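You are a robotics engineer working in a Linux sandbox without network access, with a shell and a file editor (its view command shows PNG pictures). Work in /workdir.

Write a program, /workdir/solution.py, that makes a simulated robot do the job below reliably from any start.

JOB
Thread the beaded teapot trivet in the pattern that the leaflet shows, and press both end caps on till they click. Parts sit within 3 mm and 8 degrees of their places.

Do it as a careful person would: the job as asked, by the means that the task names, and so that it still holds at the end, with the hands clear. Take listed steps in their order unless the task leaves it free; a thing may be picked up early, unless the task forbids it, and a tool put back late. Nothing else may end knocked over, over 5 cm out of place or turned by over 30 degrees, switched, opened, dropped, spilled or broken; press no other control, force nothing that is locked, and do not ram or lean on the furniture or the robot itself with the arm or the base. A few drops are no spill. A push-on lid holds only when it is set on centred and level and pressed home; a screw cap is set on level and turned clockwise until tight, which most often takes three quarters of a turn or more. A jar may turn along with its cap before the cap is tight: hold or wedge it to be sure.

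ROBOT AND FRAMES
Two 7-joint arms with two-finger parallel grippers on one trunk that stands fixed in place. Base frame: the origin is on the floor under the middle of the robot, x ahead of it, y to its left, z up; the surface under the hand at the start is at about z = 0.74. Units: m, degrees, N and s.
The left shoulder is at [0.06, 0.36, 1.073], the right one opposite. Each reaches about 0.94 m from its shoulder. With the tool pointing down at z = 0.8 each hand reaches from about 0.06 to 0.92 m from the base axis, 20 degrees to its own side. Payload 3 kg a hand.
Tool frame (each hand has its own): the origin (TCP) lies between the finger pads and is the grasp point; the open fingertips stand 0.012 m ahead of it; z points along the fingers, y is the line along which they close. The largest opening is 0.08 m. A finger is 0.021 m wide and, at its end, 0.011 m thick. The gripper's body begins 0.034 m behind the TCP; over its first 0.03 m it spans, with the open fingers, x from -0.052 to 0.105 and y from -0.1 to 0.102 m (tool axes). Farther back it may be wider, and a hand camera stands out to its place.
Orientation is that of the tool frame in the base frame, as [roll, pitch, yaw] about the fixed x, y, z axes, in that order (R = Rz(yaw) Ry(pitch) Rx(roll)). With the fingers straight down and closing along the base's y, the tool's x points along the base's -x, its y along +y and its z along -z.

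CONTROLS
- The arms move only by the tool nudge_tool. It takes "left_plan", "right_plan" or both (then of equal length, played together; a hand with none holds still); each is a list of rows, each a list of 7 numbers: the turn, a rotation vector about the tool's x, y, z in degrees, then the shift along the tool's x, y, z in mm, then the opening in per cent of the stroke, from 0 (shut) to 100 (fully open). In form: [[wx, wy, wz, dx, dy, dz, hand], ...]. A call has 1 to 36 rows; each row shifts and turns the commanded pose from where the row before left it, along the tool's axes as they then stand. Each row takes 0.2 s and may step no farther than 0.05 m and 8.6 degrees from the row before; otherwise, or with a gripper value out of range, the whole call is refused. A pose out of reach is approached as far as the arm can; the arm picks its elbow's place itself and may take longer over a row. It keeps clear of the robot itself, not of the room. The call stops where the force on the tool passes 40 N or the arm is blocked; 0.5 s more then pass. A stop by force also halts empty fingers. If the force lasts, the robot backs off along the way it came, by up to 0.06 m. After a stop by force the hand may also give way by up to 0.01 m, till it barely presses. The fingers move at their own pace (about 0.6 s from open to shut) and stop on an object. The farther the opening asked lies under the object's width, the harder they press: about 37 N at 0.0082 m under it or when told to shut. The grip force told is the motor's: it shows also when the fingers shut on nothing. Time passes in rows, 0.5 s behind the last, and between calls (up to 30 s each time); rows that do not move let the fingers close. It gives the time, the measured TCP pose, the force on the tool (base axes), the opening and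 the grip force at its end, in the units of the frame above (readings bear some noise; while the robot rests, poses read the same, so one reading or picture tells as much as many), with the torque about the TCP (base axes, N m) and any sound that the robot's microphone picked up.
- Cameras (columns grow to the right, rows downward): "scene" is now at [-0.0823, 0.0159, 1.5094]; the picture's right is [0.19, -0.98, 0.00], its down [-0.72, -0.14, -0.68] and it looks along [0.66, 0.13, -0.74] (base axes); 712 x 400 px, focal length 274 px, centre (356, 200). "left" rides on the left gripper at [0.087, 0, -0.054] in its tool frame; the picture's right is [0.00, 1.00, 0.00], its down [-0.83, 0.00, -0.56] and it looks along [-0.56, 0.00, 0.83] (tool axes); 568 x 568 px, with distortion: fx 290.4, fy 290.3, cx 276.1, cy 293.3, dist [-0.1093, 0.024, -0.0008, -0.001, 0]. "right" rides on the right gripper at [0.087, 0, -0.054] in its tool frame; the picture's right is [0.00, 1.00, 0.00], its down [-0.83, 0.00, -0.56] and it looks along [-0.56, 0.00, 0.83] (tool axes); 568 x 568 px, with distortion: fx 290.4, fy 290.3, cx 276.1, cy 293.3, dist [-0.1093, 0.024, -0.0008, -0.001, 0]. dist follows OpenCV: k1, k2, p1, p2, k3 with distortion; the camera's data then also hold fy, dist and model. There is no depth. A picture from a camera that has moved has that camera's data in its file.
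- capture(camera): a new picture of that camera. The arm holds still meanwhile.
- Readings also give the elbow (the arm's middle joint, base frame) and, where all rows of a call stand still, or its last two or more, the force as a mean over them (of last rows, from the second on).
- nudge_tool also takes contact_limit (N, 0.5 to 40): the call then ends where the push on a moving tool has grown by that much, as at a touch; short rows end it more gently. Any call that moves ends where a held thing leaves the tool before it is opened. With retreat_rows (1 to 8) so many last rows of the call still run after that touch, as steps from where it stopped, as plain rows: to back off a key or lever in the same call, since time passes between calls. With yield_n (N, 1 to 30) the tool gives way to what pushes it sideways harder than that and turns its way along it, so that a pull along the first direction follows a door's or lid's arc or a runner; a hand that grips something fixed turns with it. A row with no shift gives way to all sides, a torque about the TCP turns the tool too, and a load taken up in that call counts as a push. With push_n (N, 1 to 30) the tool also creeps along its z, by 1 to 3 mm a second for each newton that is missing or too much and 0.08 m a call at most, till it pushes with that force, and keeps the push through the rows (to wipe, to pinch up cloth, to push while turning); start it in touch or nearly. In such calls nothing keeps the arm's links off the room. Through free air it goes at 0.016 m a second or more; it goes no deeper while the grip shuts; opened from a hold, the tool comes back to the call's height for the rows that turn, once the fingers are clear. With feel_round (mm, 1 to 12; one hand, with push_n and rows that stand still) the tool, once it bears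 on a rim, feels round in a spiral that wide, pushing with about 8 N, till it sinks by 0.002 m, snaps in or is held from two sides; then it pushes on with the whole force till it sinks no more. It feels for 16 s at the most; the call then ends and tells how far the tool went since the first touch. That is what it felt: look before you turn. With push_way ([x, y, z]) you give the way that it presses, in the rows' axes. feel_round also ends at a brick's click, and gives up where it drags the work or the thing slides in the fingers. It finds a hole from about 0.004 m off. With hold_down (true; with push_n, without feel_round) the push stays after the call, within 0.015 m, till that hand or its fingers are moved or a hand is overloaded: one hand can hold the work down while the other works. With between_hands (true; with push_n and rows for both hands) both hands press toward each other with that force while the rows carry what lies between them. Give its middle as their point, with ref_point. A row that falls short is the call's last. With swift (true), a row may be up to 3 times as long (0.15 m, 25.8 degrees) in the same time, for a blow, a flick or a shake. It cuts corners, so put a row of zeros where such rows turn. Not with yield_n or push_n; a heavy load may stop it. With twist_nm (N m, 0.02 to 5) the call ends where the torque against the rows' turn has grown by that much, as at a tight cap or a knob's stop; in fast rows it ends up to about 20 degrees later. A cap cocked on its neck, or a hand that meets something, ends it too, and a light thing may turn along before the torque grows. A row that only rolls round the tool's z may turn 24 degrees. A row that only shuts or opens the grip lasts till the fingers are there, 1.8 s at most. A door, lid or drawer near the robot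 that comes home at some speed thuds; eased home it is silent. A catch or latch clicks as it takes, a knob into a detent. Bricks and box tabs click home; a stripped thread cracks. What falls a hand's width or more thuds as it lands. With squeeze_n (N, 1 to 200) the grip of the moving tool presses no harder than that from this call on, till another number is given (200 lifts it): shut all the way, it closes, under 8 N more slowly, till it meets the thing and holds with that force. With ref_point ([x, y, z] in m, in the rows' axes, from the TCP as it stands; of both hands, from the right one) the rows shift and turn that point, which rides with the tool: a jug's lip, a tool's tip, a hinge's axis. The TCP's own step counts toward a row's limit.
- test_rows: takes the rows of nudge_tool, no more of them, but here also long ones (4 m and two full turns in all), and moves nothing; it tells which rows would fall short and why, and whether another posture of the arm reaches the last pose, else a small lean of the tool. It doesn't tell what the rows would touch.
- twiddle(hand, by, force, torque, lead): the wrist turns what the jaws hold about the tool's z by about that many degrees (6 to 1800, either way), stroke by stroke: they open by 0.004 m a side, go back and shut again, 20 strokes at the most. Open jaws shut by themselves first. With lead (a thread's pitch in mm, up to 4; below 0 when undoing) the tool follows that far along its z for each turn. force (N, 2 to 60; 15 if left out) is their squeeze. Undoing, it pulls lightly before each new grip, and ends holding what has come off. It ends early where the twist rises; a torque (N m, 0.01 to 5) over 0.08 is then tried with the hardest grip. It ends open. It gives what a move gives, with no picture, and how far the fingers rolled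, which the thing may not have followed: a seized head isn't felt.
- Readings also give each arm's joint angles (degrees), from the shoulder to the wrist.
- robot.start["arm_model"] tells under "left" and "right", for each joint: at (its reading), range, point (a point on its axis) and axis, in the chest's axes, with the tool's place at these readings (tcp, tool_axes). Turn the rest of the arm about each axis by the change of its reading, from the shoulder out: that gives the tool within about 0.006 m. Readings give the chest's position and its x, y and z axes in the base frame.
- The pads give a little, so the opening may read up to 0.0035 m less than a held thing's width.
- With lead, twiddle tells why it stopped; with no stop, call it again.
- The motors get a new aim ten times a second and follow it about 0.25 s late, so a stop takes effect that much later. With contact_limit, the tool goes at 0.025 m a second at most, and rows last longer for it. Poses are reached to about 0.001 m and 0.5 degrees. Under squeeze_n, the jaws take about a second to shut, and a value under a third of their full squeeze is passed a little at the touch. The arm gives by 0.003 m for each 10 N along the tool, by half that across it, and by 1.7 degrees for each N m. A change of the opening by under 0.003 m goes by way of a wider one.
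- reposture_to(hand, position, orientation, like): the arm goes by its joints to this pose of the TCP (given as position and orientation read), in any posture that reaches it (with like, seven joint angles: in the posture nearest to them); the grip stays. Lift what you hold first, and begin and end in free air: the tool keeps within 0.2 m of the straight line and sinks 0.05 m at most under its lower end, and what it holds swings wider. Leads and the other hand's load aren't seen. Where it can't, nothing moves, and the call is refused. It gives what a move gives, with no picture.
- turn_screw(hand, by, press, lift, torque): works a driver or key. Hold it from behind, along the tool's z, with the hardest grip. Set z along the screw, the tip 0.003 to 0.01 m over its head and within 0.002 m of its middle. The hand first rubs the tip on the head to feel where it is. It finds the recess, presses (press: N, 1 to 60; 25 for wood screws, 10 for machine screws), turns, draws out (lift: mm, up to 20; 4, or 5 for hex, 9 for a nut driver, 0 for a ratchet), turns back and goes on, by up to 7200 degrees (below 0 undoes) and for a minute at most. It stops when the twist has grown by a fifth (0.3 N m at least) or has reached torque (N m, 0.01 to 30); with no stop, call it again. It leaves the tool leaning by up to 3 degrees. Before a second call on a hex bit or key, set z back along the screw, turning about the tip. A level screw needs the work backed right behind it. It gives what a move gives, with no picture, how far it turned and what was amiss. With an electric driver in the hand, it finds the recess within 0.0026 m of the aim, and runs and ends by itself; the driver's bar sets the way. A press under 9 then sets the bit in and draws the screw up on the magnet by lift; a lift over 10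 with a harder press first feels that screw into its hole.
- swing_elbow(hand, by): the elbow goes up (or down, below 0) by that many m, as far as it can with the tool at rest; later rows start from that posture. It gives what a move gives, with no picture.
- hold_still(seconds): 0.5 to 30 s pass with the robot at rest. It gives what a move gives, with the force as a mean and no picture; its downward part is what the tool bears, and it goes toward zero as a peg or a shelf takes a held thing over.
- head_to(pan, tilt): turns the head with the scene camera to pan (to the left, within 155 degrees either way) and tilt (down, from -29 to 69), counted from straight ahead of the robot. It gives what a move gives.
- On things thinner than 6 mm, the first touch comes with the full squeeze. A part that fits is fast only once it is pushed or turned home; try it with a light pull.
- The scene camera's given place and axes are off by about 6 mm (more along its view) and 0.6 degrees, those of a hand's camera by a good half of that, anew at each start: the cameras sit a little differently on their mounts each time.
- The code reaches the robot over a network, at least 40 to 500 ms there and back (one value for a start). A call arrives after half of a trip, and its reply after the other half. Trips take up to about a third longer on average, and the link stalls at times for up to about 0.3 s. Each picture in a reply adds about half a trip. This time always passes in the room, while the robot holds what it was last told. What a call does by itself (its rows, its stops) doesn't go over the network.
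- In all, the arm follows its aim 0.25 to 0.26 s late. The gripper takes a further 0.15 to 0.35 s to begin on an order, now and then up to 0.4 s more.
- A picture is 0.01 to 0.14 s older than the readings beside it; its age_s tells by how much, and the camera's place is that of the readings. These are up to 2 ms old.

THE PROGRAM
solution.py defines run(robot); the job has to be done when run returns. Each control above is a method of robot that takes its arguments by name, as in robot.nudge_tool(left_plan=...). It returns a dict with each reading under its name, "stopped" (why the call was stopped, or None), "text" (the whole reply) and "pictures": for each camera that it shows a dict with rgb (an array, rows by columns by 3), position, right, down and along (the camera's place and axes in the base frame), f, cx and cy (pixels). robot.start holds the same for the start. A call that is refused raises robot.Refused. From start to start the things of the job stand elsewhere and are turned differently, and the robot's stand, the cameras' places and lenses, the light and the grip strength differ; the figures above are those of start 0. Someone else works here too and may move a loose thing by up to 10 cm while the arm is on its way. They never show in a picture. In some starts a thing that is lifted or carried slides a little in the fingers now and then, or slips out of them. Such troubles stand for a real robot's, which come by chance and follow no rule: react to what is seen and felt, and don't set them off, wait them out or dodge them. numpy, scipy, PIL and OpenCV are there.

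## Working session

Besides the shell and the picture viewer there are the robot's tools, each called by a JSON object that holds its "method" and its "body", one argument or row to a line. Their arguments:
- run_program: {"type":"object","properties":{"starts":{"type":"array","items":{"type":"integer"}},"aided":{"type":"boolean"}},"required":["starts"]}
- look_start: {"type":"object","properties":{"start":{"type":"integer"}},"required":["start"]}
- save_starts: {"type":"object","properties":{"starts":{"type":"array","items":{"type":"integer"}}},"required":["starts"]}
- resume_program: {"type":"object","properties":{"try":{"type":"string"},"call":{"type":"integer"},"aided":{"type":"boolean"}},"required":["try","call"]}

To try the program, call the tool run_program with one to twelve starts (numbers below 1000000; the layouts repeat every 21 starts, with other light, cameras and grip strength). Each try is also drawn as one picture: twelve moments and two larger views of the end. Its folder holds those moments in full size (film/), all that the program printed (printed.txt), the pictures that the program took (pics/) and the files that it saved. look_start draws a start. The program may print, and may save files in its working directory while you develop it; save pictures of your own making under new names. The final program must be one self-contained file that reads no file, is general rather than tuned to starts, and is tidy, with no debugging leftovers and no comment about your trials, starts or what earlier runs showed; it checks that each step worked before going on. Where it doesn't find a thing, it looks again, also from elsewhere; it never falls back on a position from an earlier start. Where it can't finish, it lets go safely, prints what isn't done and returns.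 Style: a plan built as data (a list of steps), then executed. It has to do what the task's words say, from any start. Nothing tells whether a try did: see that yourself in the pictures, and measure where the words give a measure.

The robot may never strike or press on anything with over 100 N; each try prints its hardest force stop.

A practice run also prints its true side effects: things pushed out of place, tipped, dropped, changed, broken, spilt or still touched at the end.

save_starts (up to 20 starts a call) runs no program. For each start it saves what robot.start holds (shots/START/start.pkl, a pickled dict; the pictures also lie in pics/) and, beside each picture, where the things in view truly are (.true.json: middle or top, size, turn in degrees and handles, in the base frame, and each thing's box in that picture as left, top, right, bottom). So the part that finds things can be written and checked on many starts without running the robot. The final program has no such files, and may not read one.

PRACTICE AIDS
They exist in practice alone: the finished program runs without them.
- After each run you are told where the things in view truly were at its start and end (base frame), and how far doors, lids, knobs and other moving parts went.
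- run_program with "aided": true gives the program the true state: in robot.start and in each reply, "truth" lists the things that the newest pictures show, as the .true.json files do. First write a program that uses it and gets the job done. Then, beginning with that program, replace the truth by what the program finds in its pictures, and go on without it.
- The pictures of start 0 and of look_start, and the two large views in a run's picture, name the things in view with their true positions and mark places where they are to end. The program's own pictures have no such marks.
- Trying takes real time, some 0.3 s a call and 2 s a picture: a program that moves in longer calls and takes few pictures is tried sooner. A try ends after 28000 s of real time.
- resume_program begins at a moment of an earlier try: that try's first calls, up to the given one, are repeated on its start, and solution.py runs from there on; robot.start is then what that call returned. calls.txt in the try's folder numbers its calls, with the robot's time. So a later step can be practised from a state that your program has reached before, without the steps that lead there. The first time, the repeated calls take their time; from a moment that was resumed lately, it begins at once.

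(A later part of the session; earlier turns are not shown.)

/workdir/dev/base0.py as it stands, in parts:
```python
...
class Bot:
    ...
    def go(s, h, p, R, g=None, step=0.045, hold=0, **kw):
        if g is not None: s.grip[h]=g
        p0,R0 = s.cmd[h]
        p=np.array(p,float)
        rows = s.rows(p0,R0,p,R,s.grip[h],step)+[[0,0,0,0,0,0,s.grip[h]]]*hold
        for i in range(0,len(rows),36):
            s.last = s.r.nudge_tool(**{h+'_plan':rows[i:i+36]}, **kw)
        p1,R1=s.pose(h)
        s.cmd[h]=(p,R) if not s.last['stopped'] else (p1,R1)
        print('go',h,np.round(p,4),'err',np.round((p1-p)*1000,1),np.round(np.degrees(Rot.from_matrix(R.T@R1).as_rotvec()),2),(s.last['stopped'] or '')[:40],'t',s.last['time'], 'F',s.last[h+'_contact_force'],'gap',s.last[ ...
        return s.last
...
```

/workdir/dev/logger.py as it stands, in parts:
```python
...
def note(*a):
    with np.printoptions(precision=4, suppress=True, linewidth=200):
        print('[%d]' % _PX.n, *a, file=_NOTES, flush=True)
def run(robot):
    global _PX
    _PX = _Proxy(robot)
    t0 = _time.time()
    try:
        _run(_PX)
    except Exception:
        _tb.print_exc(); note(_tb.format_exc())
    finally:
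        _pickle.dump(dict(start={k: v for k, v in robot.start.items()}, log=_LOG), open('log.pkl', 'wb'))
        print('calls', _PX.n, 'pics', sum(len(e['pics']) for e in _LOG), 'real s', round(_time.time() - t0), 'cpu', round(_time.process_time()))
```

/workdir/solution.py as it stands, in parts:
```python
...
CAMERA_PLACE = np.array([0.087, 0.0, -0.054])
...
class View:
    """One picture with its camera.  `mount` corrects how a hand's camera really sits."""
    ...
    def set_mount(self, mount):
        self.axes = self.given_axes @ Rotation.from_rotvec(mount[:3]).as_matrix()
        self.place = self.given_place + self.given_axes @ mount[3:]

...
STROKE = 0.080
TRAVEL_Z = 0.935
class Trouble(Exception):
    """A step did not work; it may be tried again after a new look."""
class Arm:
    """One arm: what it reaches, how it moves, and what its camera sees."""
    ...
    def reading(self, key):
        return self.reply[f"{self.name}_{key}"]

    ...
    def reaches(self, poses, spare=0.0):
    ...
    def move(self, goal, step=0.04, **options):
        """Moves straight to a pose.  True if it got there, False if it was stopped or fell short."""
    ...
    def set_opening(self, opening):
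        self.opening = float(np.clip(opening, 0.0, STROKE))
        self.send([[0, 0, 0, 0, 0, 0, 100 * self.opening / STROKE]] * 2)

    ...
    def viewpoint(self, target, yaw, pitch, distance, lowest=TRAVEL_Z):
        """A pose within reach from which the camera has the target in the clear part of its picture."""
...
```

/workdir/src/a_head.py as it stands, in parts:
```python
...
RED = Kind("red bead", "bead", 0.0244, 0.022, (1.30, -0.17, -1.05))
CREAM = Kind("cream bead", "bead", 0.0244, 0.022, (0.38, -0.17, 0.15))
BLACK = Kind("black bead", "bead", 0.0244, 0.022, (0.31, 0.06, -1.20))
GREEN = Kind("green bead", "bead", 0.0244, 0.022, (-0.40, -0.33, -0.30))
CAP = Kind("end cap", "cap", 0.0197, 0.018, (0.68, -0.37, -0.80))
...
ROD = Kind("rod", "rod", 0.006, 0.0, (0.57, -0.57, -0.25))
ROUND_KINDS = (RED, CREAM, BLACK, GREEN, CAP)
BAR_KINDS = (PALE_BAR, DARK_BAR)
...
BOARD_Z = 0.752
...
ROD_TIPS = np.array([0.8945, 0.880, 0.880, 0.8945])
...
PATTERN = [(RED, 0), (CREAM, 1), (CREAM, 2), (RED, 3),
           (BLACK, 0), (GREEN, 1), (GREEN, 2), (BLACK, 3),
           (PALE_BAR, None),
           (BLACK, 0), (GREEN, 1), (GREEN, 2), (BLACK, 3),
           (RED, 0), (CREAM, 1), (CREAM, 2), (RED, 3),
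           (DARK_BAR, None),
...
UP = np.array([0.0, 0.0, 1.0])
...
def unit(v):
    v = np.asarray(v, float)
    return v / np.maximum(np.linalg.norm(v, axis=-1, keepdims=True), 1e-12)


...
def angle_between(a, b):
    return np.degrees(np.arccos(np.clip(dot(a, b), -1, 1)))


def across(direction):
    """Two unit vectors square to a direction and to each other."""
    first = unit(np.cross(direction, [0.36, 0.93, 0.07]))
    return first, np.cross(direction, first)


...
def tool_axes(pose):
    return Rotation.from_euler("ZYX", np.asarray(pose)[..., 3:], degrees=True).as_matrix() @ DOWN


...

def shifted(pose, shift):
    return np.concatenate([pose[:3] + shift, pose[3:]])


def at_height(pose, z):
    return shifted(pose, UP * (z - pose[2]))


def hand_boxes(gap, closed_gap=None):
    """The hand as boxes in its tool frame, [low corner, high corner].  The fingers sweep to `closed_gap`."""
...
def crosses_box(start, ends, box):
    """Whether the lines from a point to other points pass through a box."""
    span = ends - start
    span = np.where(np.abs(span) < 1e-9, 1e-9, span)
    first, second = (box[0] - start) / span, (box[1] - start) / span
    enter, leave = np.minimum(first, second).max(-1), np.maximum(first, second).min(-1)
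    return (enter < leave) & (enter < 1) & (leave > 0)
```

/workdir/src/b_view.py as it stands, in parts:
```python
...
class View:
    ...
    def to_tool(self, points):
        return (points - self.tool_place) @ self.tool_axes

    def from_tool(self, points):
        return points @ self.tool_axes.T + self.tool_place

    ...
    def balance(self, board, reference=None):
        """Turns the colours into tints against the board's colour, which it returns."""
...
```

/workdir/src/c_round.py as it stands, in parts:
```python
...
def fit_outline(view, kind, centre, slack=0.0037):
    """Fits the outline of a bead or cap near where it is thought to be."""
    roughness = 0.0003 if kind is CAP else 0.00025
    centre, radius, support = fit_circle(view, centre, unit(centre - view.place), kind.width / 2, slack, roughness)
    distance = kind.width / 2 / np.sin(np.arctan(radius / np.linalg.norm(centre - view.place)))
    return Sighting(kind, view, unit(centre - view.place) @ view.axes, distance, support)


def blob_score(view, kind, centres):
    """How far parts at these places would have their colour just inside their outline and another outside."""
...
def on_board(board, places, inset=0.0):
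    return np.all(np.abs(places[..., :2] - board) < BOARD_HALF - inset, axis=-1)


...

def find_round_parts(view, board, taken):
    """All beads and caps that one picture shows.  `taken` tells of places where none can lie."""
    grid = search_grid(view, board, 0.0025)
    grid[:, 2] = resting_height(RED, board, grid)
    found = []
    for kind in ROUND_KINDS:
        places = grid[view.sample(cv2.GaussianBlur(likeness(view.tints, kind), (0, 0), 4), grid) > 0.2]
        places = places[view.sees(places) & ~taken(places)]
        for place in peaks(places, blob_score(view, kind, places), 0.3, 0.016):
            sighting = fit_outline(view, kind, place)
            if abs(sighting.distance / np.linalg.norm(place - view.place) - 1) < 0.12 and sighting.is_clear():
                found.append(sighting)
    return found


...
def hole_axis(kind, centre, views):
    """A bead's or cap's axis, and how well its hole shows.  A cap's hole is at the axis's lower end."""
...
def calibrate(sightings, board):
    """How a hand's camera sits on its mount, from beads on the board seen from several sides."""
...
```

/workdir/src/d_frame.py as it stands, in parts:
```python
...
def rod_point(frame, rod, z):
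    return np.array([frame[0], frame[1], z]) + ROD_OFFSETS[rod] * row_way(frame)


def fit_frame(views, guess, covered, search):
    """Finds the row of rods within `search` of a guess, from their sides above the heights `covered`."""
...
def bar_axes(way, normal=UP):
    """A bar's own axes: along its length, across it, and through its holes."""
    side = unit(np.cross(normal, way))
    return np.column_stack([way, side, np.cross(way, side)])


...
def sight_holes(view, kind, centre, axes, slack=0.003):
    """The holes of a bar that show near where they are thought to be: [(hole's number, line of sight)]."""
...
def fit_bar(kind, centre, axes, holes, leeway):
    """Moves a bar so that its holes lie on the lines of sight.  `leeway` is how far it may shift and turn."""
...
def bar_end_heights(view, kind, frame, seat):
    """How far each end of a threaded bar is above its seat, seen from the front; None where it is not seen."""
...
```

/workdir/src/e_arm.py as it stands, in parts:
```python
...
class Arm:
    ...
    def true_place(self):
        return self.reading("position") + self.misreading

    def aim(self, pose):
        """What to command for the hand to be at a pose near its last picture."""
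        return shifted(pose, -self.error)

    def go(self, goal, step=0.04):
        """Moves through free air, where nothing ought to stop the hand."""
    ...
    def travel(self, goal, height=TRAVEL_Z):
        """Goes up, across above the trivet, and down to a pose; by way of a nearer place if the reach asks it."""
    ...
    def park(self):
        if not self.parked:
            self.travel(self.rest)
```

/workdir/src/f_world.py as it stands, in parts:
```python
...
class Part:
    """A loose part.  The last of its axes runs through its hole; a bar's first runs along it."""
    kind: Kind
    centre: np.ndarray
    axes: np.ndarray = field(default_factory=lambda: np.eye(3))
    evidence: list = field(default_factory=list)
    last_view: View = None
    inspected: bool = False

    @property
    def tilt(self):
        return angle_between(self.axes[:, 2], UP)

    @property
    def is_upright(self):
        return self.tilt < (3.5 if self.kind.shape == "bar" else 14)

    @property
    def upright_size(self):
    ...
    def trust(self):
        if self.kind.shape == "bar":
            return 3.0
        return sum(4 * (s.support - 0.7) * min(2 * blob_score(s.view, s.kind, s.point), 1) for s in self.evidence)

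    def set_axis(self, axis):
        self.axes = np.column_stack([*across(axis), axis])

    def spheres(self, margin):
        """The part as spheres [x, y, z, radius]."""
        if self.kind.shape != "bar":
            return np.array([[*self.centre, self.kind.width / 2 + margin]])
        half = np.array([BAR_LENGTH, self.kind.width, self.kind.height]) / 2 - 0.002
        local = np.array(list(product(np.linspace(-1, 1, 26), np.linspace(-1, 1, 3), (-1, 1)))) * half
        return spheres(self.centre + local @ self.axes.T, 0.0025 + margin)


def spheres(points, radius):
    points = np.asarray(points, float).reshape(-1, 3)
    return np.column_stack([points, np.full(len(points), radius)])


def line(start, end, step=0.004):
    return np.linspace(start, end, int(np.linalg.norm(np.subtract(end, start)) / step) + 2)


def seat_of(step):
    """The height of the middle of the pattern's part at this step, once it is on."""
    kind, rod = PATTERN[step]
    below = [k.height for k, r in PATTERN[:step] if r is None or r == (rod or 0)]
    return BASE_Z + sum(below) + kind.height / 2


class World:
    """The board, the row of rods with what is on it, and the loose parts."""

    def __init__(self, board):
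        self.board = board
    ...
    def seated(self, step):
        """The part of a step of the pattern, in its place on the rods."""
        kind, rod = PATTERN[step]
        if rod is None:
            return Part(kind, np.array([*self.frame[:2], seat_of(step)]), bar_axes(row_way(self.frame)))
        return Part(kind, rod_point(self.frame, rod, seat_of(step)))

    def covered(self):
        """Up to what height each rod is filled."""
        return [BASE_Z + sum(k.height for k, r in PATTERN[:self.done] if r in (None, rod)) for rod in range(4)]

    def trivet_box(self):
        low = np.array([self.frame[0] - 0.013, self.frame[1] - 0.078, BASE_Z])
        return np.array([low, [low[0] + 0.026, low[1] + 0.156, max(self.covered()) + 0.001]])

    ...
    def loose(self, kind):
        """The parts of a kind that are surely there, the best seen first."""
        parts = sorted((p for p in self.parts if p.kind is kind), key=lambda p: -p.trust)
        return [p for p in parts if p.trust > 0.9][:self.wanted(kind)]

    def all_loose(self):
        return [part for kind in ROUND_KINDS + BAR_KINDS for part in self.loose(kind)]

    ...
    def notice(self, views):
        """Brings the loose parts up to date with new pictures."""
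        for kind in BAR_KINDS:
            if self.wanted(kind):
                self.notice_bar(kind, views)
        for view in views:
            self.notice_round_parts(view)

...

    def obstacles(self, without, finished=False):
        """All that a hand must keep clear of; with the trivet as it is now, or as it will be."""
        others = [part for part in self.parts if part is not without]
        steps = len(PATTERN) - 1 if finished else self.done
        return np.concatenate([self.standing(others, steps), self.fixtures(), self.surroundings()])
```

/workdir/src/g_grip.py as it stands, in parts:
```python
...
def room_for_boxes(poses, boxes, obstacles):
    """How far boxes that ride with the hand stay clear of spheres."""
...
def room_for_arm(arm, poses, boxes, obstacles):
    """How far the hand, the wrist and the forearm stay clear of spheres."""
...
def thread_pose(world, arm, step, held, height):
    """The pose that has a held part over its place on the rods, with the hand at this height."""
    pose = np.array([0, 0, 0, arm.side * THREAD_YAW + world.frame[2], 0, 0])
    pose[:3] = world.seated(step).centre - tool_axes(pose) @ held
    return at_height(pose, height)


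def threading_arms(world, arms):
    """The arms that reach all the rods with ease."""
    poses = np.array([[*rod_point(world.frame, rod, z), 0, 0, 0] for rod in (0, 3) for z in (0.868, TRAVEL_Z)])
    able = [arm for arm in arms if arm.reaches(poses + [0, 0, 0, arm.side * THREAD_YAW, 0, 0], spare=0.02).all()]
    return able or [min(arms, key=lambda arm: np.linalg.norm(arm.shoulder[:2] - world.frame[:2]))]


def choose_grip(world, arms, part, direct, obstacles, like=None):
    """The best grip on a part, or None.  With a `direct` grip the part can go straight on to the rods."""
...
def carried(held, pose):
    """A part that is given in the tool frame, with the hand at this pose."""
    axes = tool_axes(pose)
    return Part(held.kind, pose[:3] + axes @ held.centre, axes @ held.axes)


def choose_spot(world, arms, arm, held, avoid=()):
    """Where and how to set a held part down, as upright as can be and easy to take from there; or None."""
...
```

```bash
cd /workdir && cat > src/h_job.py <<'EOF'
# ---------------------------------------------------------------- doing the job

# Views of one half of the board: x and y from its middle, yaw, pitch and distance (for the left hand).
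SURVEY = [(0.02, 0.24, 0, 12, 0.30), (0.0, 0.22, -85, 0, 0.29), (0.0, 0.24, -165, 0, 0.27), (0.0, 0.22, 60, 5, 0.27),
          (0.15, 0.10, -10, -10, 0.24), (-0.08, 0.06, -30, 15, 0.27)]
SEARCH = [(0.20, 0.28, -20, 15, 0.22), (0.20, 0.05, -60, 10, 0.22), (0.05, 0.04, -100, 0, 0.24),
          (-0.10, 0.10, -120, 0, 0.24), (-0.10, 0.34, -60, 0, 0.24), (0.08, 0.42, 20, 0, 0.26)]
ROD_VIEWS = (-50, 45, -130)
ATTEMPTS = 8


class Job:
    """The robot's skills for this job; each raises Trouble where it did not work."""

    def __init__(self, robot):
        self.robot = robot
        self.arms = [Arm(robot, "left"), Arm(robot, "right")]
        self.arm = self.arms[0]
        self.world = None
        self.held = None  # the part in the hand, in the tool frame
        self.board_colour = {}

    # ------------------------------------------------------------ looking

    def use(self, arm):
        for other in self.arms:
            if other is not arm:
                self.arm = other
                other.park()
        self.arm = arm
        return arm

    def look(self):
        view = self.arm.look()
        self.board_colour[self.arm] = view.balance(self.world.board, self.board_colour.get(self.arm))
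        view.blockers = [self.world.trivet_box()]
        return view

    def look_from(self, pose):
        self.arm.opening = STROKE
        self.arm.travel(pose)
        return self.look()

    def sweep(self, arm, stations):
        self.use(arm)
        poses = [arm.viewpoint(np.array([*(self.world.board + (x, arm.side * y)), BOARD_Z]), arm.side * yaw, pitch, distance, 0.95)
                 for x, y, yaw, pitch, distance in stations]
        return [self.look_from(pose) for pose in poses if pose is not None]

    def find_board(self):
        views = [View(picture) for picture in self.robot.start["pictures"].values()]
        for pan in (0, 25, -25, None):
            board = find_board(views, 0.004)
            if board is not None:
                self.world = World(board)
                return
            if pan is not None:
                self.robot.head_to(pan=pan, tilt=45)
                views.append(View(self.robot.capture(camera="scene")["pictures"]["scene"]))
        raise Trouble("the work board is not in sight")

    def survey(self):
        """Looks the board over with each hand, finds how the cameras sit, and then where everything is."""
        world, views = self.world, []
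        for arm in reversed(self.arms):
            own, sightings = [], []
            for stations in (SURVEY, SEARCH):
                new = self.sweep(arm, stations)
                own += new
                sightings += [s for view in new for s in find_round_parts(view, world.board, world.in_jig, BEAD_KINDS)]
                if (mount := calibrate(sightings, world.board)) is not None:
                    break
            else:
                raise Trouble(f"the {arm.name} camera sees too few beads")
            arm.mount = mount
            note('mount', arm.name, mount * 1000, len(sightings))
            for view in own:
                view.set_mount(mount)
            views += own
        board = find_board(views, 0.002)
        if board is None:
            raise Trouble("the work board is not in sight")
        self.world = World(board)
        self.find_rods(0.008)
        for view in views:
            view.blockers = [self.world.trivet_box()]
        self.world.notice(views)
        note_world(self.world)

    def rod_view(self, yaw, height):
        """A picture of the rods, or of what is on them at this height."""
        arm = self.arm
        pose = arm.viewpoint(np.array([*self.world.frame[:2], height]), arm.side * yaw, 0, 0.19)
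        if pose is None:
            raise Trouble("the rods are out of reach")
        view = self.look_from(pose)
        view.blockers = []
        return view

    def find_rods(self, search):
        world = self.world
        if self.arm not in threading_arms(world, self.arms):
            self.use(threading_arms(world, self.arms)[0])
        frame = fit_frame([self.rod_view(yaw, 0.84) for yaw in ROD_VIEWS], world.frame, world.covered(), search)
        if frame is None:
            raise Trouble("the rods are not where the jig should hold them")
        world.frame = frame

    def close_views(self, point, count):
        """Up to so many poses from which a camera sees a place from near by, each from another side."""
        world = self.world
        obstacles = world.obstacles(None)
        for arm in sorted(self.arms, key=lambda arm: np.linalg.norm(arm.shoulder - point)):
            choices = np.array(list(product(arm.side * YAWS[::2], (0, -15, 15, -30, 30), (0.15, 0.19, 0.24), (0.4, 0.6))))
            poses = np.column_stack([np.zeros((len(choices), 3)), choices[:, :2], np.zeros(len(choices))])
            axes = tool_axes(poses)
            sights = np.column_stack([-choices[:, 3], 0 * choices[:, 3], np.sqrt(1 - choices[:, 3] ** 2)])
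            rays = np.einsum("nij,nj->ni", axes, sights)
            poses[:, :3] = point - rays * choices[:, 2:3] - axes @ CAMERA_PLACE
            usable = (arm.reaches(poses, 0.005) & arm.reaches(at_height(poses, TRAVEL_Z), 0.005) & (poses[:, 2] > 0.80)
                      & (rays[:, 2] < -0.55) & ~crosses_box(point, point - rays * 0.25, world.trivet_box() + [[-0.01], [0.01]]))
            poses, rays, costs = poses[usable], rays[usable], 8 * choices[usable, 2] - rays[usable, 2]
            chosen = []
            while len(chosen) < count and len(poses) and costs.min() < 5:
                best = costs.argmin()
                if room_for_arm(arm, poses[best][None], hand_boxes(STROKE), obstacles)[0] > 0.012:
                    chosen.append(poses[best])
                    costs = costs + 3 * np.maximum(1 - angle_between(rays, rays[best]) / 70, 0)
                costs[best] = np.inf
            if chosen:
                return arm, sorted(chosen, key=lambda pose: pose[3])
        raise Trouble("a part lies where no camera gets near it")

    def inspect(self, part):
        """Looks at a part from several sides, to be sure of its place and of how it lies."""
        arm, poses = self.close_views(part.centre, 3)
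        self.use(arm)
        views = [self.look_from(pose) for pose in poses]
        self.world.notice(views)
        part.inspected = True
        if part in self.world.parts and part.kind.shape != "bar":
            part.judge_axis(views, self.world.board)
            note('inspected', part.kind.name, part.centre, part.axes[:, 2], part.tilt, part.trust)

    def find(self, kind):
        """Makes sure that a part of this kind is known: by a closer look at doubtful ones, then by searching."""
        world = self.world
        for stations in (None, SURVEY, SEARCH):
            for arm in sorted(self.arms, key=lambda arm: arm.parked) if stations else [None]:
                if stations:
                    world.notice(self.sweep(arm, stations))
                for part in sorted(world.parts, key=lambda p: -p.trust):
                    if part.kind is kind and not part.inspected and part in world.parts and not world.loose(kind):
                        self.inspect(part)
                if world.loose(kind):
                    return
        raise Trouble(f"no {kind.name} is to be found")

    def look_at_held(self):
        """Measures how the part sits in the fingers; false if it has moved in them too far to be threaded."""
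        arm, held = self.arm, self.held
        view = self.look()
        view.blockers = []
        centre, axes = view.from_tool(held.centre), view.tool_axes @ held.axes
        if held.kind.shape == "bar":
            holes = sight_holes(view, held.kind, centre, axes, 0.004)
            if len(holes) < 2:
                return False
            centre, axes, holes = fit_bar(held.kind, centre, axes, holes, np.array([0.003, 0.0005, 0.001, 3.0, 1.0]))
            steady = len(holes) >= 2 and angle_between(axes[:, 2], UP) < 2.5
            note('held bar', (view.to_tool(centre) - held.centre) * 1000, len(holes), angle_between(axes[:, 2], UP), axes[:, 0])
        else:
            sighting = fit_outline(view, held.kind, centre)
            miss = sighting.miss(centre)
            axis, score = hole_axis(held.kind, sighting.point, [view])
            steady = sighting.support > 0.6 and miss < 0.002 and blob_score(view, held.kind, sighting.point) > 0.2
            note('held', held.centre * 1000, (view.to_tool(sighting.point) - held.centre) * 1000, round(miss * 1000, 2), sighting.support, blob_score(view, held.kind, sighting.point), angle_between(axis, UP), score)
            centre = view.place + sighting.ray * ((centre - view.place) @ sighting.ray)
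        if steady:
            held.centre = view.to_tool(centre)
        return steady

    def is_seated(self, step, view):
        """Whether a picture shows the part of this step in its place."""
        part = self.world.seated(step)
        if part.kind.shape == "bar":
            heights = bar_end_heights(view, part.kind, self.world.frame, part.centre[2])
            note('bar ends', heights)
            return all(height is not None and abs(height) < 0.003 for height in heights)
        sighting = fit_outline(view, part.kind, part.centre)
        note('seat', step, (sighting.point - part.centre) * 1000, round(sighting.miss(part.centre) * 1000, 2), sighting.support, blob_score(view, part.kind, part.centre))
        return sighting.miss(part.centre) < 0.003 and blob_score(view, part.kind, sighting.point) > 0.2

    def confirm_seated(self, step):
        for yaw in (-35, 10, -60):
            view = self.rod_view(yaw, seat_of(step))
            note('refit', fit_frame([view], self.world.frame, self.world.covered(), 0.002))
            if self.is_seated(step, view):
                return True
        return False

    # ------------------------------------------------------------ handling loose parts

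    def grip_for(self, part, direct, like=None):
        arms = self.arms if like is None else [like.arm]
        return choose_grip(self.world, arms, part, direct, self.world.obstacles(part), like)

    def pick(self, part, grip, direct):
        """Takes a part after a look from close above it; false if that look calls for another plan."""
        world, arm = self.world, self.use(grip.arm)
        for _ in range(3):
            arm.opening = grip.opening
            arm.travel(grip.above)
            view = self.look()
            world.notice([view])
            if part not in world.parts:
                return False
            if part.kind.shape != "bar" and not part.inspected:
                part.judge_axis([view], world.board)
                if not part.is_upright or part.last_view is not view:
                    self.inspect(part)
                    return False
            grip = self.grip_for(part, direct, grip)
            if grip is None:
                return False
            if np.all(np.abs(arm.pose - at_height(grip.pose, arm.pose[2])) < (0.012, 0.012, 1, 9, 1, 1)):
                break
        else:
            raise Trouble(f"the {part.kind.name} keeps moving")
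        note('pick', part.kind.name, part.centre, arm.name, grip.pose, grip.opening, round(grip.cost, 2), grip.hover, 'err', arm.error * 1000)
        world.failed.append(grip)
        arm.opening = grip.opening
        goal = arm.aim(grip.pose)
        arm.go(at_height(goal, arm.pose[2]), 0.008)
        if not arm.move(goal, 0.005, contact_limit=4):
            raise Trouble(f"the fingers met something on the way to the {part.kind.name}")
        arm.set_opening(0)
        note('gap', arm.gap)
        if not -0.004 < arm.gap - part.grip_width < 0.002:
            arm.set_opening(grip.opening)
            raise Trouble(f"the fingers did not close on the {part.kind.name}")
        axes = tool_axes(arm.pose)
        self.held = Part(part.kind, (part.centre - arm.true_place()) @ axes, axes.T @ part.axes)
        self.held.square_in_hand()
        world.failed.remove(grip)
        world.parts.remove(part)
        arm.go(shifted(goal, UP * grip.hover), 0.012)
        return True

    def holds(self):
        return self.held is not None and self.arm.gap > 0.008

    def set_down(self):
        """Sets the held part down on a free spot, as upright as the hand can lean, and looks at it there."""
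        world, arm, held = self.world, self.arm, self.held
        taken = []
        for last in (False, False, True):
            spot = choose_spot(world, self.arms, arm, held, taken)
            if spot is None:
                raise Trouble(f"there is no room for the {held.kind.name}")
            note('spot', spot.pose, round(spot.cost, 2))
            arm.travel(spot.above, TRAVEL_Z + 0.015)
            goal = shifted(spot.pose, -arm.error)
            if arm.move(shifted(goal, UP * 0.008), 0.005, contact_limit=3) or last:
                break
            if not self.holds():
                raise Trouble(f"the {held.kind.name} slipped out")
            taken.append(spot.pose[:3])
        if not arm.reply["stopped"]:
            arm.move(shifted(goal, -UP * 0.004), 0.0012, contact_limit=2)
        note('down', (arm.true_place() - spot.pose[:3]) * 1000, arm.reply['stopped'], arm.reading('contact_force'))
        arm.set_opening(spot.opening)
        part, self.held = carried(held, spot.pose), None
        part.settle()
        world.parts.append(part)
        arm.go(spot.above, 0.012)
        world.notice([self.look()])

    def relocate(self, part, depth=0):
        """Moves a part to where it is easy to take; first a neighbour, if that is in the fingers' way."""
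        world = self.world
        grip = self.grip_for(part, False)
        if grip is not None:
            if self.pick(part, grip, False):
                self.set_down()
            return
        grip = choose_grip(world, self.arms, part, False, world.obstacles(None, loose=False))
        if grip is None or depth == 2:
            raise Trouble(f"no hand gets at the {part.kind.name}")
        boxes = hand_boxes(grip.opening, part.grip_width)
        others = [other for other in world.parts if other is not part]
        self.relocate(min(others, key=lambda other: room_for_boxes(grip.pose[None], boxes, other.spheres(0))[0]), depth + 1)

    def make_room(self):
        """Moves away what lies so near the rods that the growing trivet would be in the fingers' way."""
        world = self.world
        for _ in range(16):
            cramped = [part for part in world.all_loose() if world.distance_to_rods(part) < 0.085
                       and choose_grip(world, self.arms, part, True, world.obstacles(part, finished=True)) is None]
            if not cramped:
                return
            self.relocate(cramped[0])

    def fetch(self, kind):
        """Ends with an upright part of this kind in a hand that reaches the rods."""
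        world = self.world
        for _ in range(12):
            self.find(kind)
            parts = world.loose(kind)
            grips = [(grip, part) for part in parts if (grip := self.grip_for(part, True))]
            if grips:
                grip, part = min(grips, key=lambda pair: pair[0].cost + 3 * world.distance_to_rods(pair[1]))
                if self.pick(part, grip, True):
                    return
                continue
            part = min(parts, key=lambda part: getattr(self.grip_for(part, False), "cost", np.inf))
            if part.inspected or on_board(world.board, part.centre) and part.is_upright:
                self.relocate(part)
            else:
                self.inspect(part)
        raise Trouble(f"no {kind.name} would stand upright within reach")

    # ------------------------------------------------------------ building the trivet

    def bring_over_rods(self, step):
        """Fetches the part of a step and holds it just above the tips of the rods."""
        kind = PATTERN[step][0]
        self.fetch(kind)
        arm = self.arm
        height = ROD_TIPS.max() + 0.008 + kind.height / 2 + self.held.centre[2]
        arm.travel(thread_pose(self.world, arm, step, self.held.centre, height))
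        if not self.look_at_held():
            raise Trouble(f"the {kind.name} has moved in the fingers")
        arm.go(arm.aim(thread_pose(self.world, arm, step, self.held.centre, height)), 0.005)

    def let_go_on_rods(self):
        self.arm.set_opening(self.held.kind.width + 0.010)
        self.held = None
        self.arm.go(at_height(self.arm.pose, TRAVEL_Z), 0.015)

    def thread(self, step):
        """Lowers a bead or bar on to the rods and lets it slide home."""
        kind, rod = PATTERN[step]
        self.bring_over_rods(step)
        arm, held = self.arm, self.held
        tip = ROD_TIPS.min() if rod is None else ROD_TIPS[rod]
        height = max(0.874 if tip > 0.89 else 0.868, seat_of(step) + held.centre[2] + 0.0015)
        arm.move(arm.aim(thread_pose(self.world, arm, step, held.centre, height)), 0.003, contact_limit=6)
        entered = (ROD_TIPS.max() if rod is None else tip) - (arm.true_place()[2] - held.centre[2] - kind.height / 2)
        note('thread', step, round(entered * 1000, 1), arm.reply['stopped'], arm.reading('contact_force'))
        if entered < 0.006 and self.holds():
            raise Trouble(f"the {kind.name} did not go on")
        self.let_go_on_rods()

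    def press_cap(self, step):
        """Sets a cap on its rod and presses it till it clicks."""
        self.bring_over_rods(step)
        arm, held = self.arm, self.held
        home = arm.aim(thread_pose(self.world, arm, step, held.centre, seat_of(step) - 0.001 + held.centre[2]))
        if not arm.move(shifted(home, UP * 0.003), 0.003, contact_limit=6):
            raise Trouble("the end cap did not go on")
        arm.move(shifted(home, -UP * 0.008), 0.0012, contact_limit=22)
        note('cap', step, (arm.true_place() - home[:3] - arm.error) * 1000, arm.reply['stopped'], arm.reading('contact_force'), arm.reply['text'][-200:])
        clicked = "snap" in arm.reply["text"] or "click" in arm.reply["text"]
        arm.go(home, 0.004)
        self.let_go_on_rods()
        if not clicked:
            raise Trouble("the end cap did not click")

    def fit(self, step):
        """One step of the leaflet, with a look to see that the part is in its place."""
        (self.press_cap if PATTERN[step][0] is CAP else self.thread)(step)
        if not self.confirm_seated(step):
            raise Trouble(f"the {PATTERN[step][0].name} is not in its place")
        self.world.done = step + 1

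    def recover(self):
        """Frees the hand after trouble: a part that it still holds is set down on the board."""
        arm = self.arm
        if not self.holds():
            self.held = None
        if arm.pose[2] < TRAVEL_Z - 0.002:
            arm.go(at_height(arm.pose, TRAVEL_Z), 0.012)
        if self.held is not None:
            self.set_down()

    def retire(self):
        for arm in sorted(self.arms, key=lambda arm: arm is not self.arm):
            arm.park()


def make_plan(job):
    """The job as a list of steps: what each achieves, and the skill and arguments that do it."""
    plan = [("find the work board", job.find_board, ()),
            ("find the rods and the parts", job.survey, ()),
            ("make room round the rods", job.make_room, ())]
    for step, (kind, rod) in enumerate(PATTERN):
        where = "all rods" if rod is None else f"rod {rod + 1}"
        plan.append((f"put the {kind.name} on {where} (part {step + 1} of {len(PATTERN)})", job.fit, (step,)))
    return plan


def carry_out(job, skill, arguments):
    """Tries a step till it works; returns the last trouble if it never does."""
    trouble = None
    for _ in range(ATTEMPTS):
        try:
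            if trouble is not None:
                job.recover()
            skill(*arguments)
            return None
        except (Trouble, job.robot.Refused) as problem:
            trouble = problem
            note('TROUBLE', problem); print('T', job.world.done, problem)
    return trouble


def run(robot):
    job = Job(robot)
    for name, skill, arguments in make_plan(job):
        trouble = carry_out(job, skill, arguments)
        if trouble is not None:
            print(f"Not done: could not {name}, nor any later step: {trouble}.")
            carry_out(job, job.recover, ())
            break
    else:
        print("The trivet is threaded and both end caps are on.")
    carry_out(job, job.retire, ())
EOF
python3 - <<'EOF'
p='/workdir/src/a_head.py'; s=open(p).read()
s=s.replace("ROUND_KINDS = (RED, CREAM, BLACK, GREEN, CAP)","BEAD_KINDS = (RED, CREAM, BLACK, GREEN)\nROUND_KINDS = (*BEAD_KINDS, CAP)")
s=s.replace('''def shifted(pose, shift):
    return np.concatenate([pose[:3] + shift, pose[3:]])


def at_height(pose, z):
    return shifted(pose, UP * (z - pose[2]))
''','''def shifted(pose, shift):
    return np.concatenate([pose[..., :3] + shift, pose[..., 3:]], axis=-1)


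def at_height(pose, z):
    return shifted(pose, UP * (z - pose[..., 2:3]))
''')
open(p,'w').write(s)
p='/workdir/src/c_round.py'; s=open(p).read()
s=s.replace("def find_round_parts(view, board, taken):","def find_round_parts(view, board, taken, kinds=ROUND_KINDS):").replace("    for kind in ROUND_KINDS:\n        places = grid","    for kind in kinds:\n        places = grid")
open(p,'w').write(s)
p='/workdir/src/f_world.py'; s=open(p).read()
s=s.replace('''    inspected: bool = False

''','''    inspected: bool = False
    credit: float = 0.0

''',1)
s=s.replace('''        return sum(4 * (s.support - 0.7) * min(2 * blob_score(s.view, s.kind, s.point), 1) for s in self.evidence)
''','''        return self.credit + sum(4 * (s.support - 0.7) * min(2 * blob_score(s.view, s.kind, s.point), 1) for s in self.evidence)
''')
s=s.replace('''        self.axes = np.column_stack([*across(axis), axis])
''','''        self.axes = np.column_stack([*across(axis), axis])

    def judge_axis(self, views, board):
        """Finds how a bead or cap lies.  An upright bead shows its hole, an upright cap does not."""
        axis, score = hole_axis(self.kind, self.centre, views)
        note('axis', self.kind.name, axis, round(score, 2), len(views))
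        if score < 0.25:
            upright = self.kind is CAP and on_board(board, self.centre)
            axis = UP if upright else unit([0.0, 1.0, 0.01])
        self.set_axis(axis)
        if self.is_upright:
            self.set_axis(UP)

    def square_in_hand(self):
        """What closing fingers do to a part given in the tool frame: they centre it, and square a bar."""
        self.centre[1] = 0.0
        if self.kind.shape == "bar":
            way = unit(self.axes[:, 0] * [1, 0, 1])
            closing = 1 + np.abs(self.axes[1, 1:]).argmax()
            pressed = np.array([0.0, np.sign(self.axes[1, closing]), 0.0])
            self.axes = bar_axes(way, pressed if closing == 2 else np.cross(way, pressed))

    def settle(self):
        """How a part comes to lie when it is let go of on the board."""
        self.credit = 1.0
        if self.kind.shape == "bar":
            way = unit(self.axes[:, 0] * [1, 1, 0])
            self.axes = bar_axes(way, UP if self.tilt < 45 else np.cross(way, UP))
        elif self.tilt < 25:
            self.set_axis(UP)
''')
s=s.replace('''    def obstacles(self, without, finished=False):
        """All that a hand must keep clear of; with the trivet as it is now, or as it will be."""
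        others = [part for part in self.parts if part is not without]
''','''    def distance_to_rods(self, part):
        rods = np.array([rod_point(self.frame, rod, 0.0)[:2] for rod in range(4)])
        return np.linalg.norm(part.spheres(0)[:, None, :2] - rods, axis=-1).min()

    def obstacles(self, without, finished=False, loose=True):
        """All that a hand must keep clear of; with the trivet as it is now, or as it will be."""
        others = [part for part in self.parts if loose and part is not without]
''')
open(p,'w').write(s)
p='/workdir/dev/logger.py'; s=open(p).read()
s=s.replace("def run(robot):","""def note_world(w):
    note('WORLD', w.board, w.frame)
    for p in w.parts: note('   ', p.kind.name, p.centre, round(p.trust, 2), p.axes[:, 0] if p.kind.shape == 'bar' else '')
    _pickle.dump(dict(board=w.board, frame=w.frame, parts=[(p.kind.name, p.centre, p.axes, p.trust) for p in w.parts]), open('world.pkl', 'wb'))
def run(robot):""",1)
open(p,'w').write(s)
EOF
cat > dev/build.sh <<'EOF'
#!/bin/bash
# dev build: all pieces + logger (+ optional extra files)
cd /workdir
python3 - "$@" <<'PY'
import glob,sys
parts=[open(f).read().strip('\n') for f in sorted(glob.glob('src/*.py'))+sys.argv[1:]+['dev/logger.py']]
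open('solution.py','w').write('\n\n\n'.join(parts)+'\n')
PY
python3 -m py_compile solution.py && wc -l solution.py
EOF
chmod +x dev/build.sh; dev/build.sh; python3 -m pyflakes solution.py 2>/dev/null | head
```

```text
1683 solution.py
```

{"method": "run_program", "body": {
  "starts": [7,19],
  "aided": true
}}

```text
start 7: the program ran to its end; ended at 468 s after 247 calls; force stops 15, the hardest at 55 N; side effects: tv spacer is still touched; tv bead4 does not stay where it was left; tv bead5 does not stay where it was left; tv bead3 does not stay where it was left; tv bead14 does not stay where it was left; tv bead13 does not stay where it was left; picture: runs/010_start7/film.png
truly, at the start (base frame, m): large red bead middle [0.691, -0.137, 0.763], turned 37.0 degrees; large cream bead middle [0.802, -0.116, 0.763], turned 25.0 degrees; large cream bead middle [0.551, -0.322, 0.763], turned 167.0 degrees; large red bead middle [0.757, 0.269, 0.763], turned 23.0 degrees; large black bead middle [0.705, -0.184, 0.763], turned -102.0 degrees; large green bead middle [0.635, 0.302, 0.763], turned -136.0 degrees; large green bead middle [0.761, -0.211, 0.763], turned 139.0 degrees; large black bead middle [0.697, -0.256, 0.763], turned -135.0 degrees; large black bead middle [0.502, 0.426, 0.763], turned 34.0 degrees; large green bead middle [0.662, 0.391, 0.763], turned -114.0 degrees; large green bead middle [0.634, 0.241, 0.763], turned -134.0 degrees; large black bead middle [0.57, 0.383, 0.763], turned -37.0 degrees; large red bead middle [0.699, -0.086, 0.763], turned -98.0 degrees; large cream bead middle [0.807, 0.257, 0.763], turned -87.0 degrees; large cream bead middle [0.739, 0.321, 0.763], turned 114.0 degrees; large red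 bead middle [0.656, -0.192, 0.763], turned -86.0 degrees
truly, at the end (base frame, m): large red bead middle [0.691, -0.137, 0.763], turned 37.0 degrees; large cream bead middle [0.802, -0.116, 0.763], turned 25.0 degrees; large cream bead middle [0.551, -0.322, 0.763], turned 167.0 degrees; large red bead middle [0.471, 0.434, 0.917], turned 110.0 degrees; large black bead middle [0.47, 0.437, 0.939], turned 15.0 degrees; large green bead middle [0.434, 0.439, 0.939], turned -50.0 degrees; large green bead middle [0.761, -0.211, 0.763], turned 139.0 degrees; large black bead middle [0.697, -0.256, 0.763], turned -135.0 degrees; large black bead middle [0.502, 0.426, 0.763], turned 34.0 degrees; large green bead middle [0.662, 0.391, 0.763], turned -114.0 degrees; large green bead middle [0.397, 0.441, 0.939], turned -49.0 degrees; large black bead middle [0.361, 0.443, 0.939], turned 44.0 degrees; large red bead middle [0.361, 0.441, 0.918], turned -11.0 degrees; large cream bead middle [0.433, 0.437, 0.917], turned 39.0 degrees; large cream bead middle [0.397, 0.439, 0.917], turned -162.0 degrees; large red bead middle [0.656, -0.192, 0.763], turned -86.0 degrees
N (the readings are from after the stop); the commanded pose is now the measured one
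T 8 the left hand was stopped: stopped in row 5 (left hand): the force on the tool passed its limit at 50 N (the readings are from after the stop); the commanded pose is now the measured one
T 8 the left hand was stopped: stopped in row 5 (left hand): the force on the tool passed its limit at 54 N (the readings are from after the stop); the commanded pose is now the measured one
T 8 the left hand was stopped: stopped in row 5 (left hand): the force on the tool passed its limit at 54 N (the readings are from after the stop); the commanded pose is now the measured one
Not done: could not put the thin pale bar on all rods (part 9 of 20), nor any later step: the left hand was stopped: stopped in row 5 (left hand): the force on the tool passed its limit at 54 N (the readings are from after the stop); the commanded pose is now the measured one.
T 8 the left hand was stopped: stopped in row 5 (left hand): the force on the tool passed its limit at 53 N (the readings are from after the stop); the commanded pose is now the measured one
T 8 the left hand was stopped: stopped in row 5 (left hand): the force on the tool passed its limit at 52 N (the readings are from after the stop); the commanded pose is now the measured one
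T 8 the left hand was stopped: stopped in row 5 (left hand): the force on the tool passed its limit at 52 N (the readings are from after the stop); the commanded pose is now the measured one
T 8 the left hand was stopped: stopped in row 5 (left hand): the force on the tool passed its limit at 52 N (the readings are from after the stop); the commanded pose is now the measured one
T 8 the left hand was stopped: stopped in row 5 (left hand): the force on the tool passed its limit at 55 N (the readings are from after the stop); the commanded pose is now the measured one
T 8 the left hand was stopped: stopped in row 5 (left hand): the force on the tool passed its limit at 53 N (the readings are from after the stop); the commanded pose is now the measured one
T 8 the left hand was stopped: stopped in row 5 (left hand): the force on the tool passed its limit at 46 N (the readings are from after the stop); the commanded pose is now the measured one
T 8 the left hand was stopped: stopped in row 5 (left hand): the force on the tool passed its limit at 50 N (the readings are from after the stop); the commanded pose is now the measured one
calls 247 pics 42 real s 638 cpu 46

start 19: the program ran to its end; ended at 255 s after 101 calls; force stops 0; side effects: tv frame is still touched; tv bead13 is still touched; picture: runs/010_start19/film.png
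truly, at the start (base frame, m): large red bead middle [0.678, -0.053, 0.763], turned 34.0 degrees; large cream bead middle [0.52, -0.31, 0.763], turned 70.0 degrees; large cream bead middle [0.724, -0.228, 0.763], turned -96.0 degrees; large red bead middle [0.533, 0.417, 0.763], turned 109.0 degrees; large black bead middle [0.667, -0.289, 0.763], turned -60.0 degrees; large green bead middle [0.635, 0.268, 0.763], turned -141.0 degrees; large green bead middle [0.832, -0.054, 0.763], turned -15.0 degrees; large black bead middle [0.678, -0.136, 0.763], turned -147.0 degrees; large black bead middle [0.836, 0.152, 0.763], turned -37.0 degrees; large green bead middle [0.623, 0.378, 0.763], turned 97.0 degrees; large green bead middle [0.806, 0.199, 0.763], turned -10.0 degrees; large black bead middle [0.731, 0.337, 0.763], turned -67.0 degrees; large red bead middle [0.769, -0.043, 0.763], turned -84.0 degrees; large cream bead middle [0.738, 0.125, 0.763], turned 48.0 degrees; large cream bead middle [0.819, 0.091, 0.763], turned 96.0 degrees; large red bead middle [0.513, -0.167, 0.763], turned -125.0 degrees
truly, at the end (base frame, m): large red bead middle [0.654, 0.109, 0.779], turned 33.0 degrees; large cream bead middle [0.52, -0.31, 0.763], turned 70.0 degrees; large cream bead middle [0.724, -0.228, 0.763], turned -96.0 degrees; large red bead middle [0.533, 0.417, 0.763], turned 109.0 degrees; large black bead middle [0.667, -0.289, 0.763], turned -60.0 degrees; large green bead middle [0.635, 0.268, 0.763], turned -141.0 degrees; large green bead middle [0.832, -0.054, 0.763], turned -15.0 degrees; large black bead middle [0.678, -0.136, 0.763], turned -147.0 degrees; large black bead middle [0.836, 0.152, 0.763], turned -37.0 degrees; large green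 bead middle [0.623, 0.378, 0.763], turned 97.0 degrees; large green bead middle [0.806, 0.199, 0.763], turned -10.0 degrees; large red bead middle [0.769, -0.043, 0.763], turned -84.0 degrees; large cream bead middle [0.739, 0.126, 0.764], turned 48.0 degrees; large cream bead middle [0.819, 0.091, 0.763], turned 96.0 degrees; large red bead middle [0.513, -0.167, 0.763], turned -125.0 degrees; thin pale bar middle [0.56, 0.108, 0.757], turned 77.0 degrees
T 0 the fingers met something on the way to the red bead
T 1 the fingers met something on the way to the cream bead
Traceback (most recent call last):
  File "solution.py", line 1678, in run
    _run(_PX)
    ~~~~^^^^^
  File "solution.py", line 1640, in run
    trouble = carry_out(job, skill, arguments)
  File "solution.py", line 1629, in carry_out
    skill(*arguments)
    ~~~~~^^^^^^^^^^^^
  File "solution.py", line 1591, in fit
    (self.press_cap if PATTERN[step][0] is CAP else self.thread)(step)
    ~~~~~~~~~~~~~~~~~~~~~~~~~~~~~~~~~~~~~~~~~~~~~~~~~~~~~~~~~~~~^^^^^^
  File "solution.py", line 1563, in thread
    self.bring_over_rods(step)
    ~~~~~~~~~~~~~~~~~~~~^^^^^^
  File "solution.py", line 1547, in bring_over_rods
    self.fetch(kind)
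    ~~~~~~~~~~^^^^^^
  File "solution.py", line 1532, in fetch
    if self.pick(part, grip, True):
       ~~~~~~~~~^^^^^^^^^^^^^^^^^^
  File "solution.py", line 1464, in pick
    world.failed.remove(grip)
    ~~~~~~~~~~~~~~~~~~~^^^^^^
  File "<string>", line 15, in __eq__
ValueError: The truth value of an array with more than one element is ambiguous. Use a.any() or a.all()
calls 101 pics 25 real s 309 cpu 40
```

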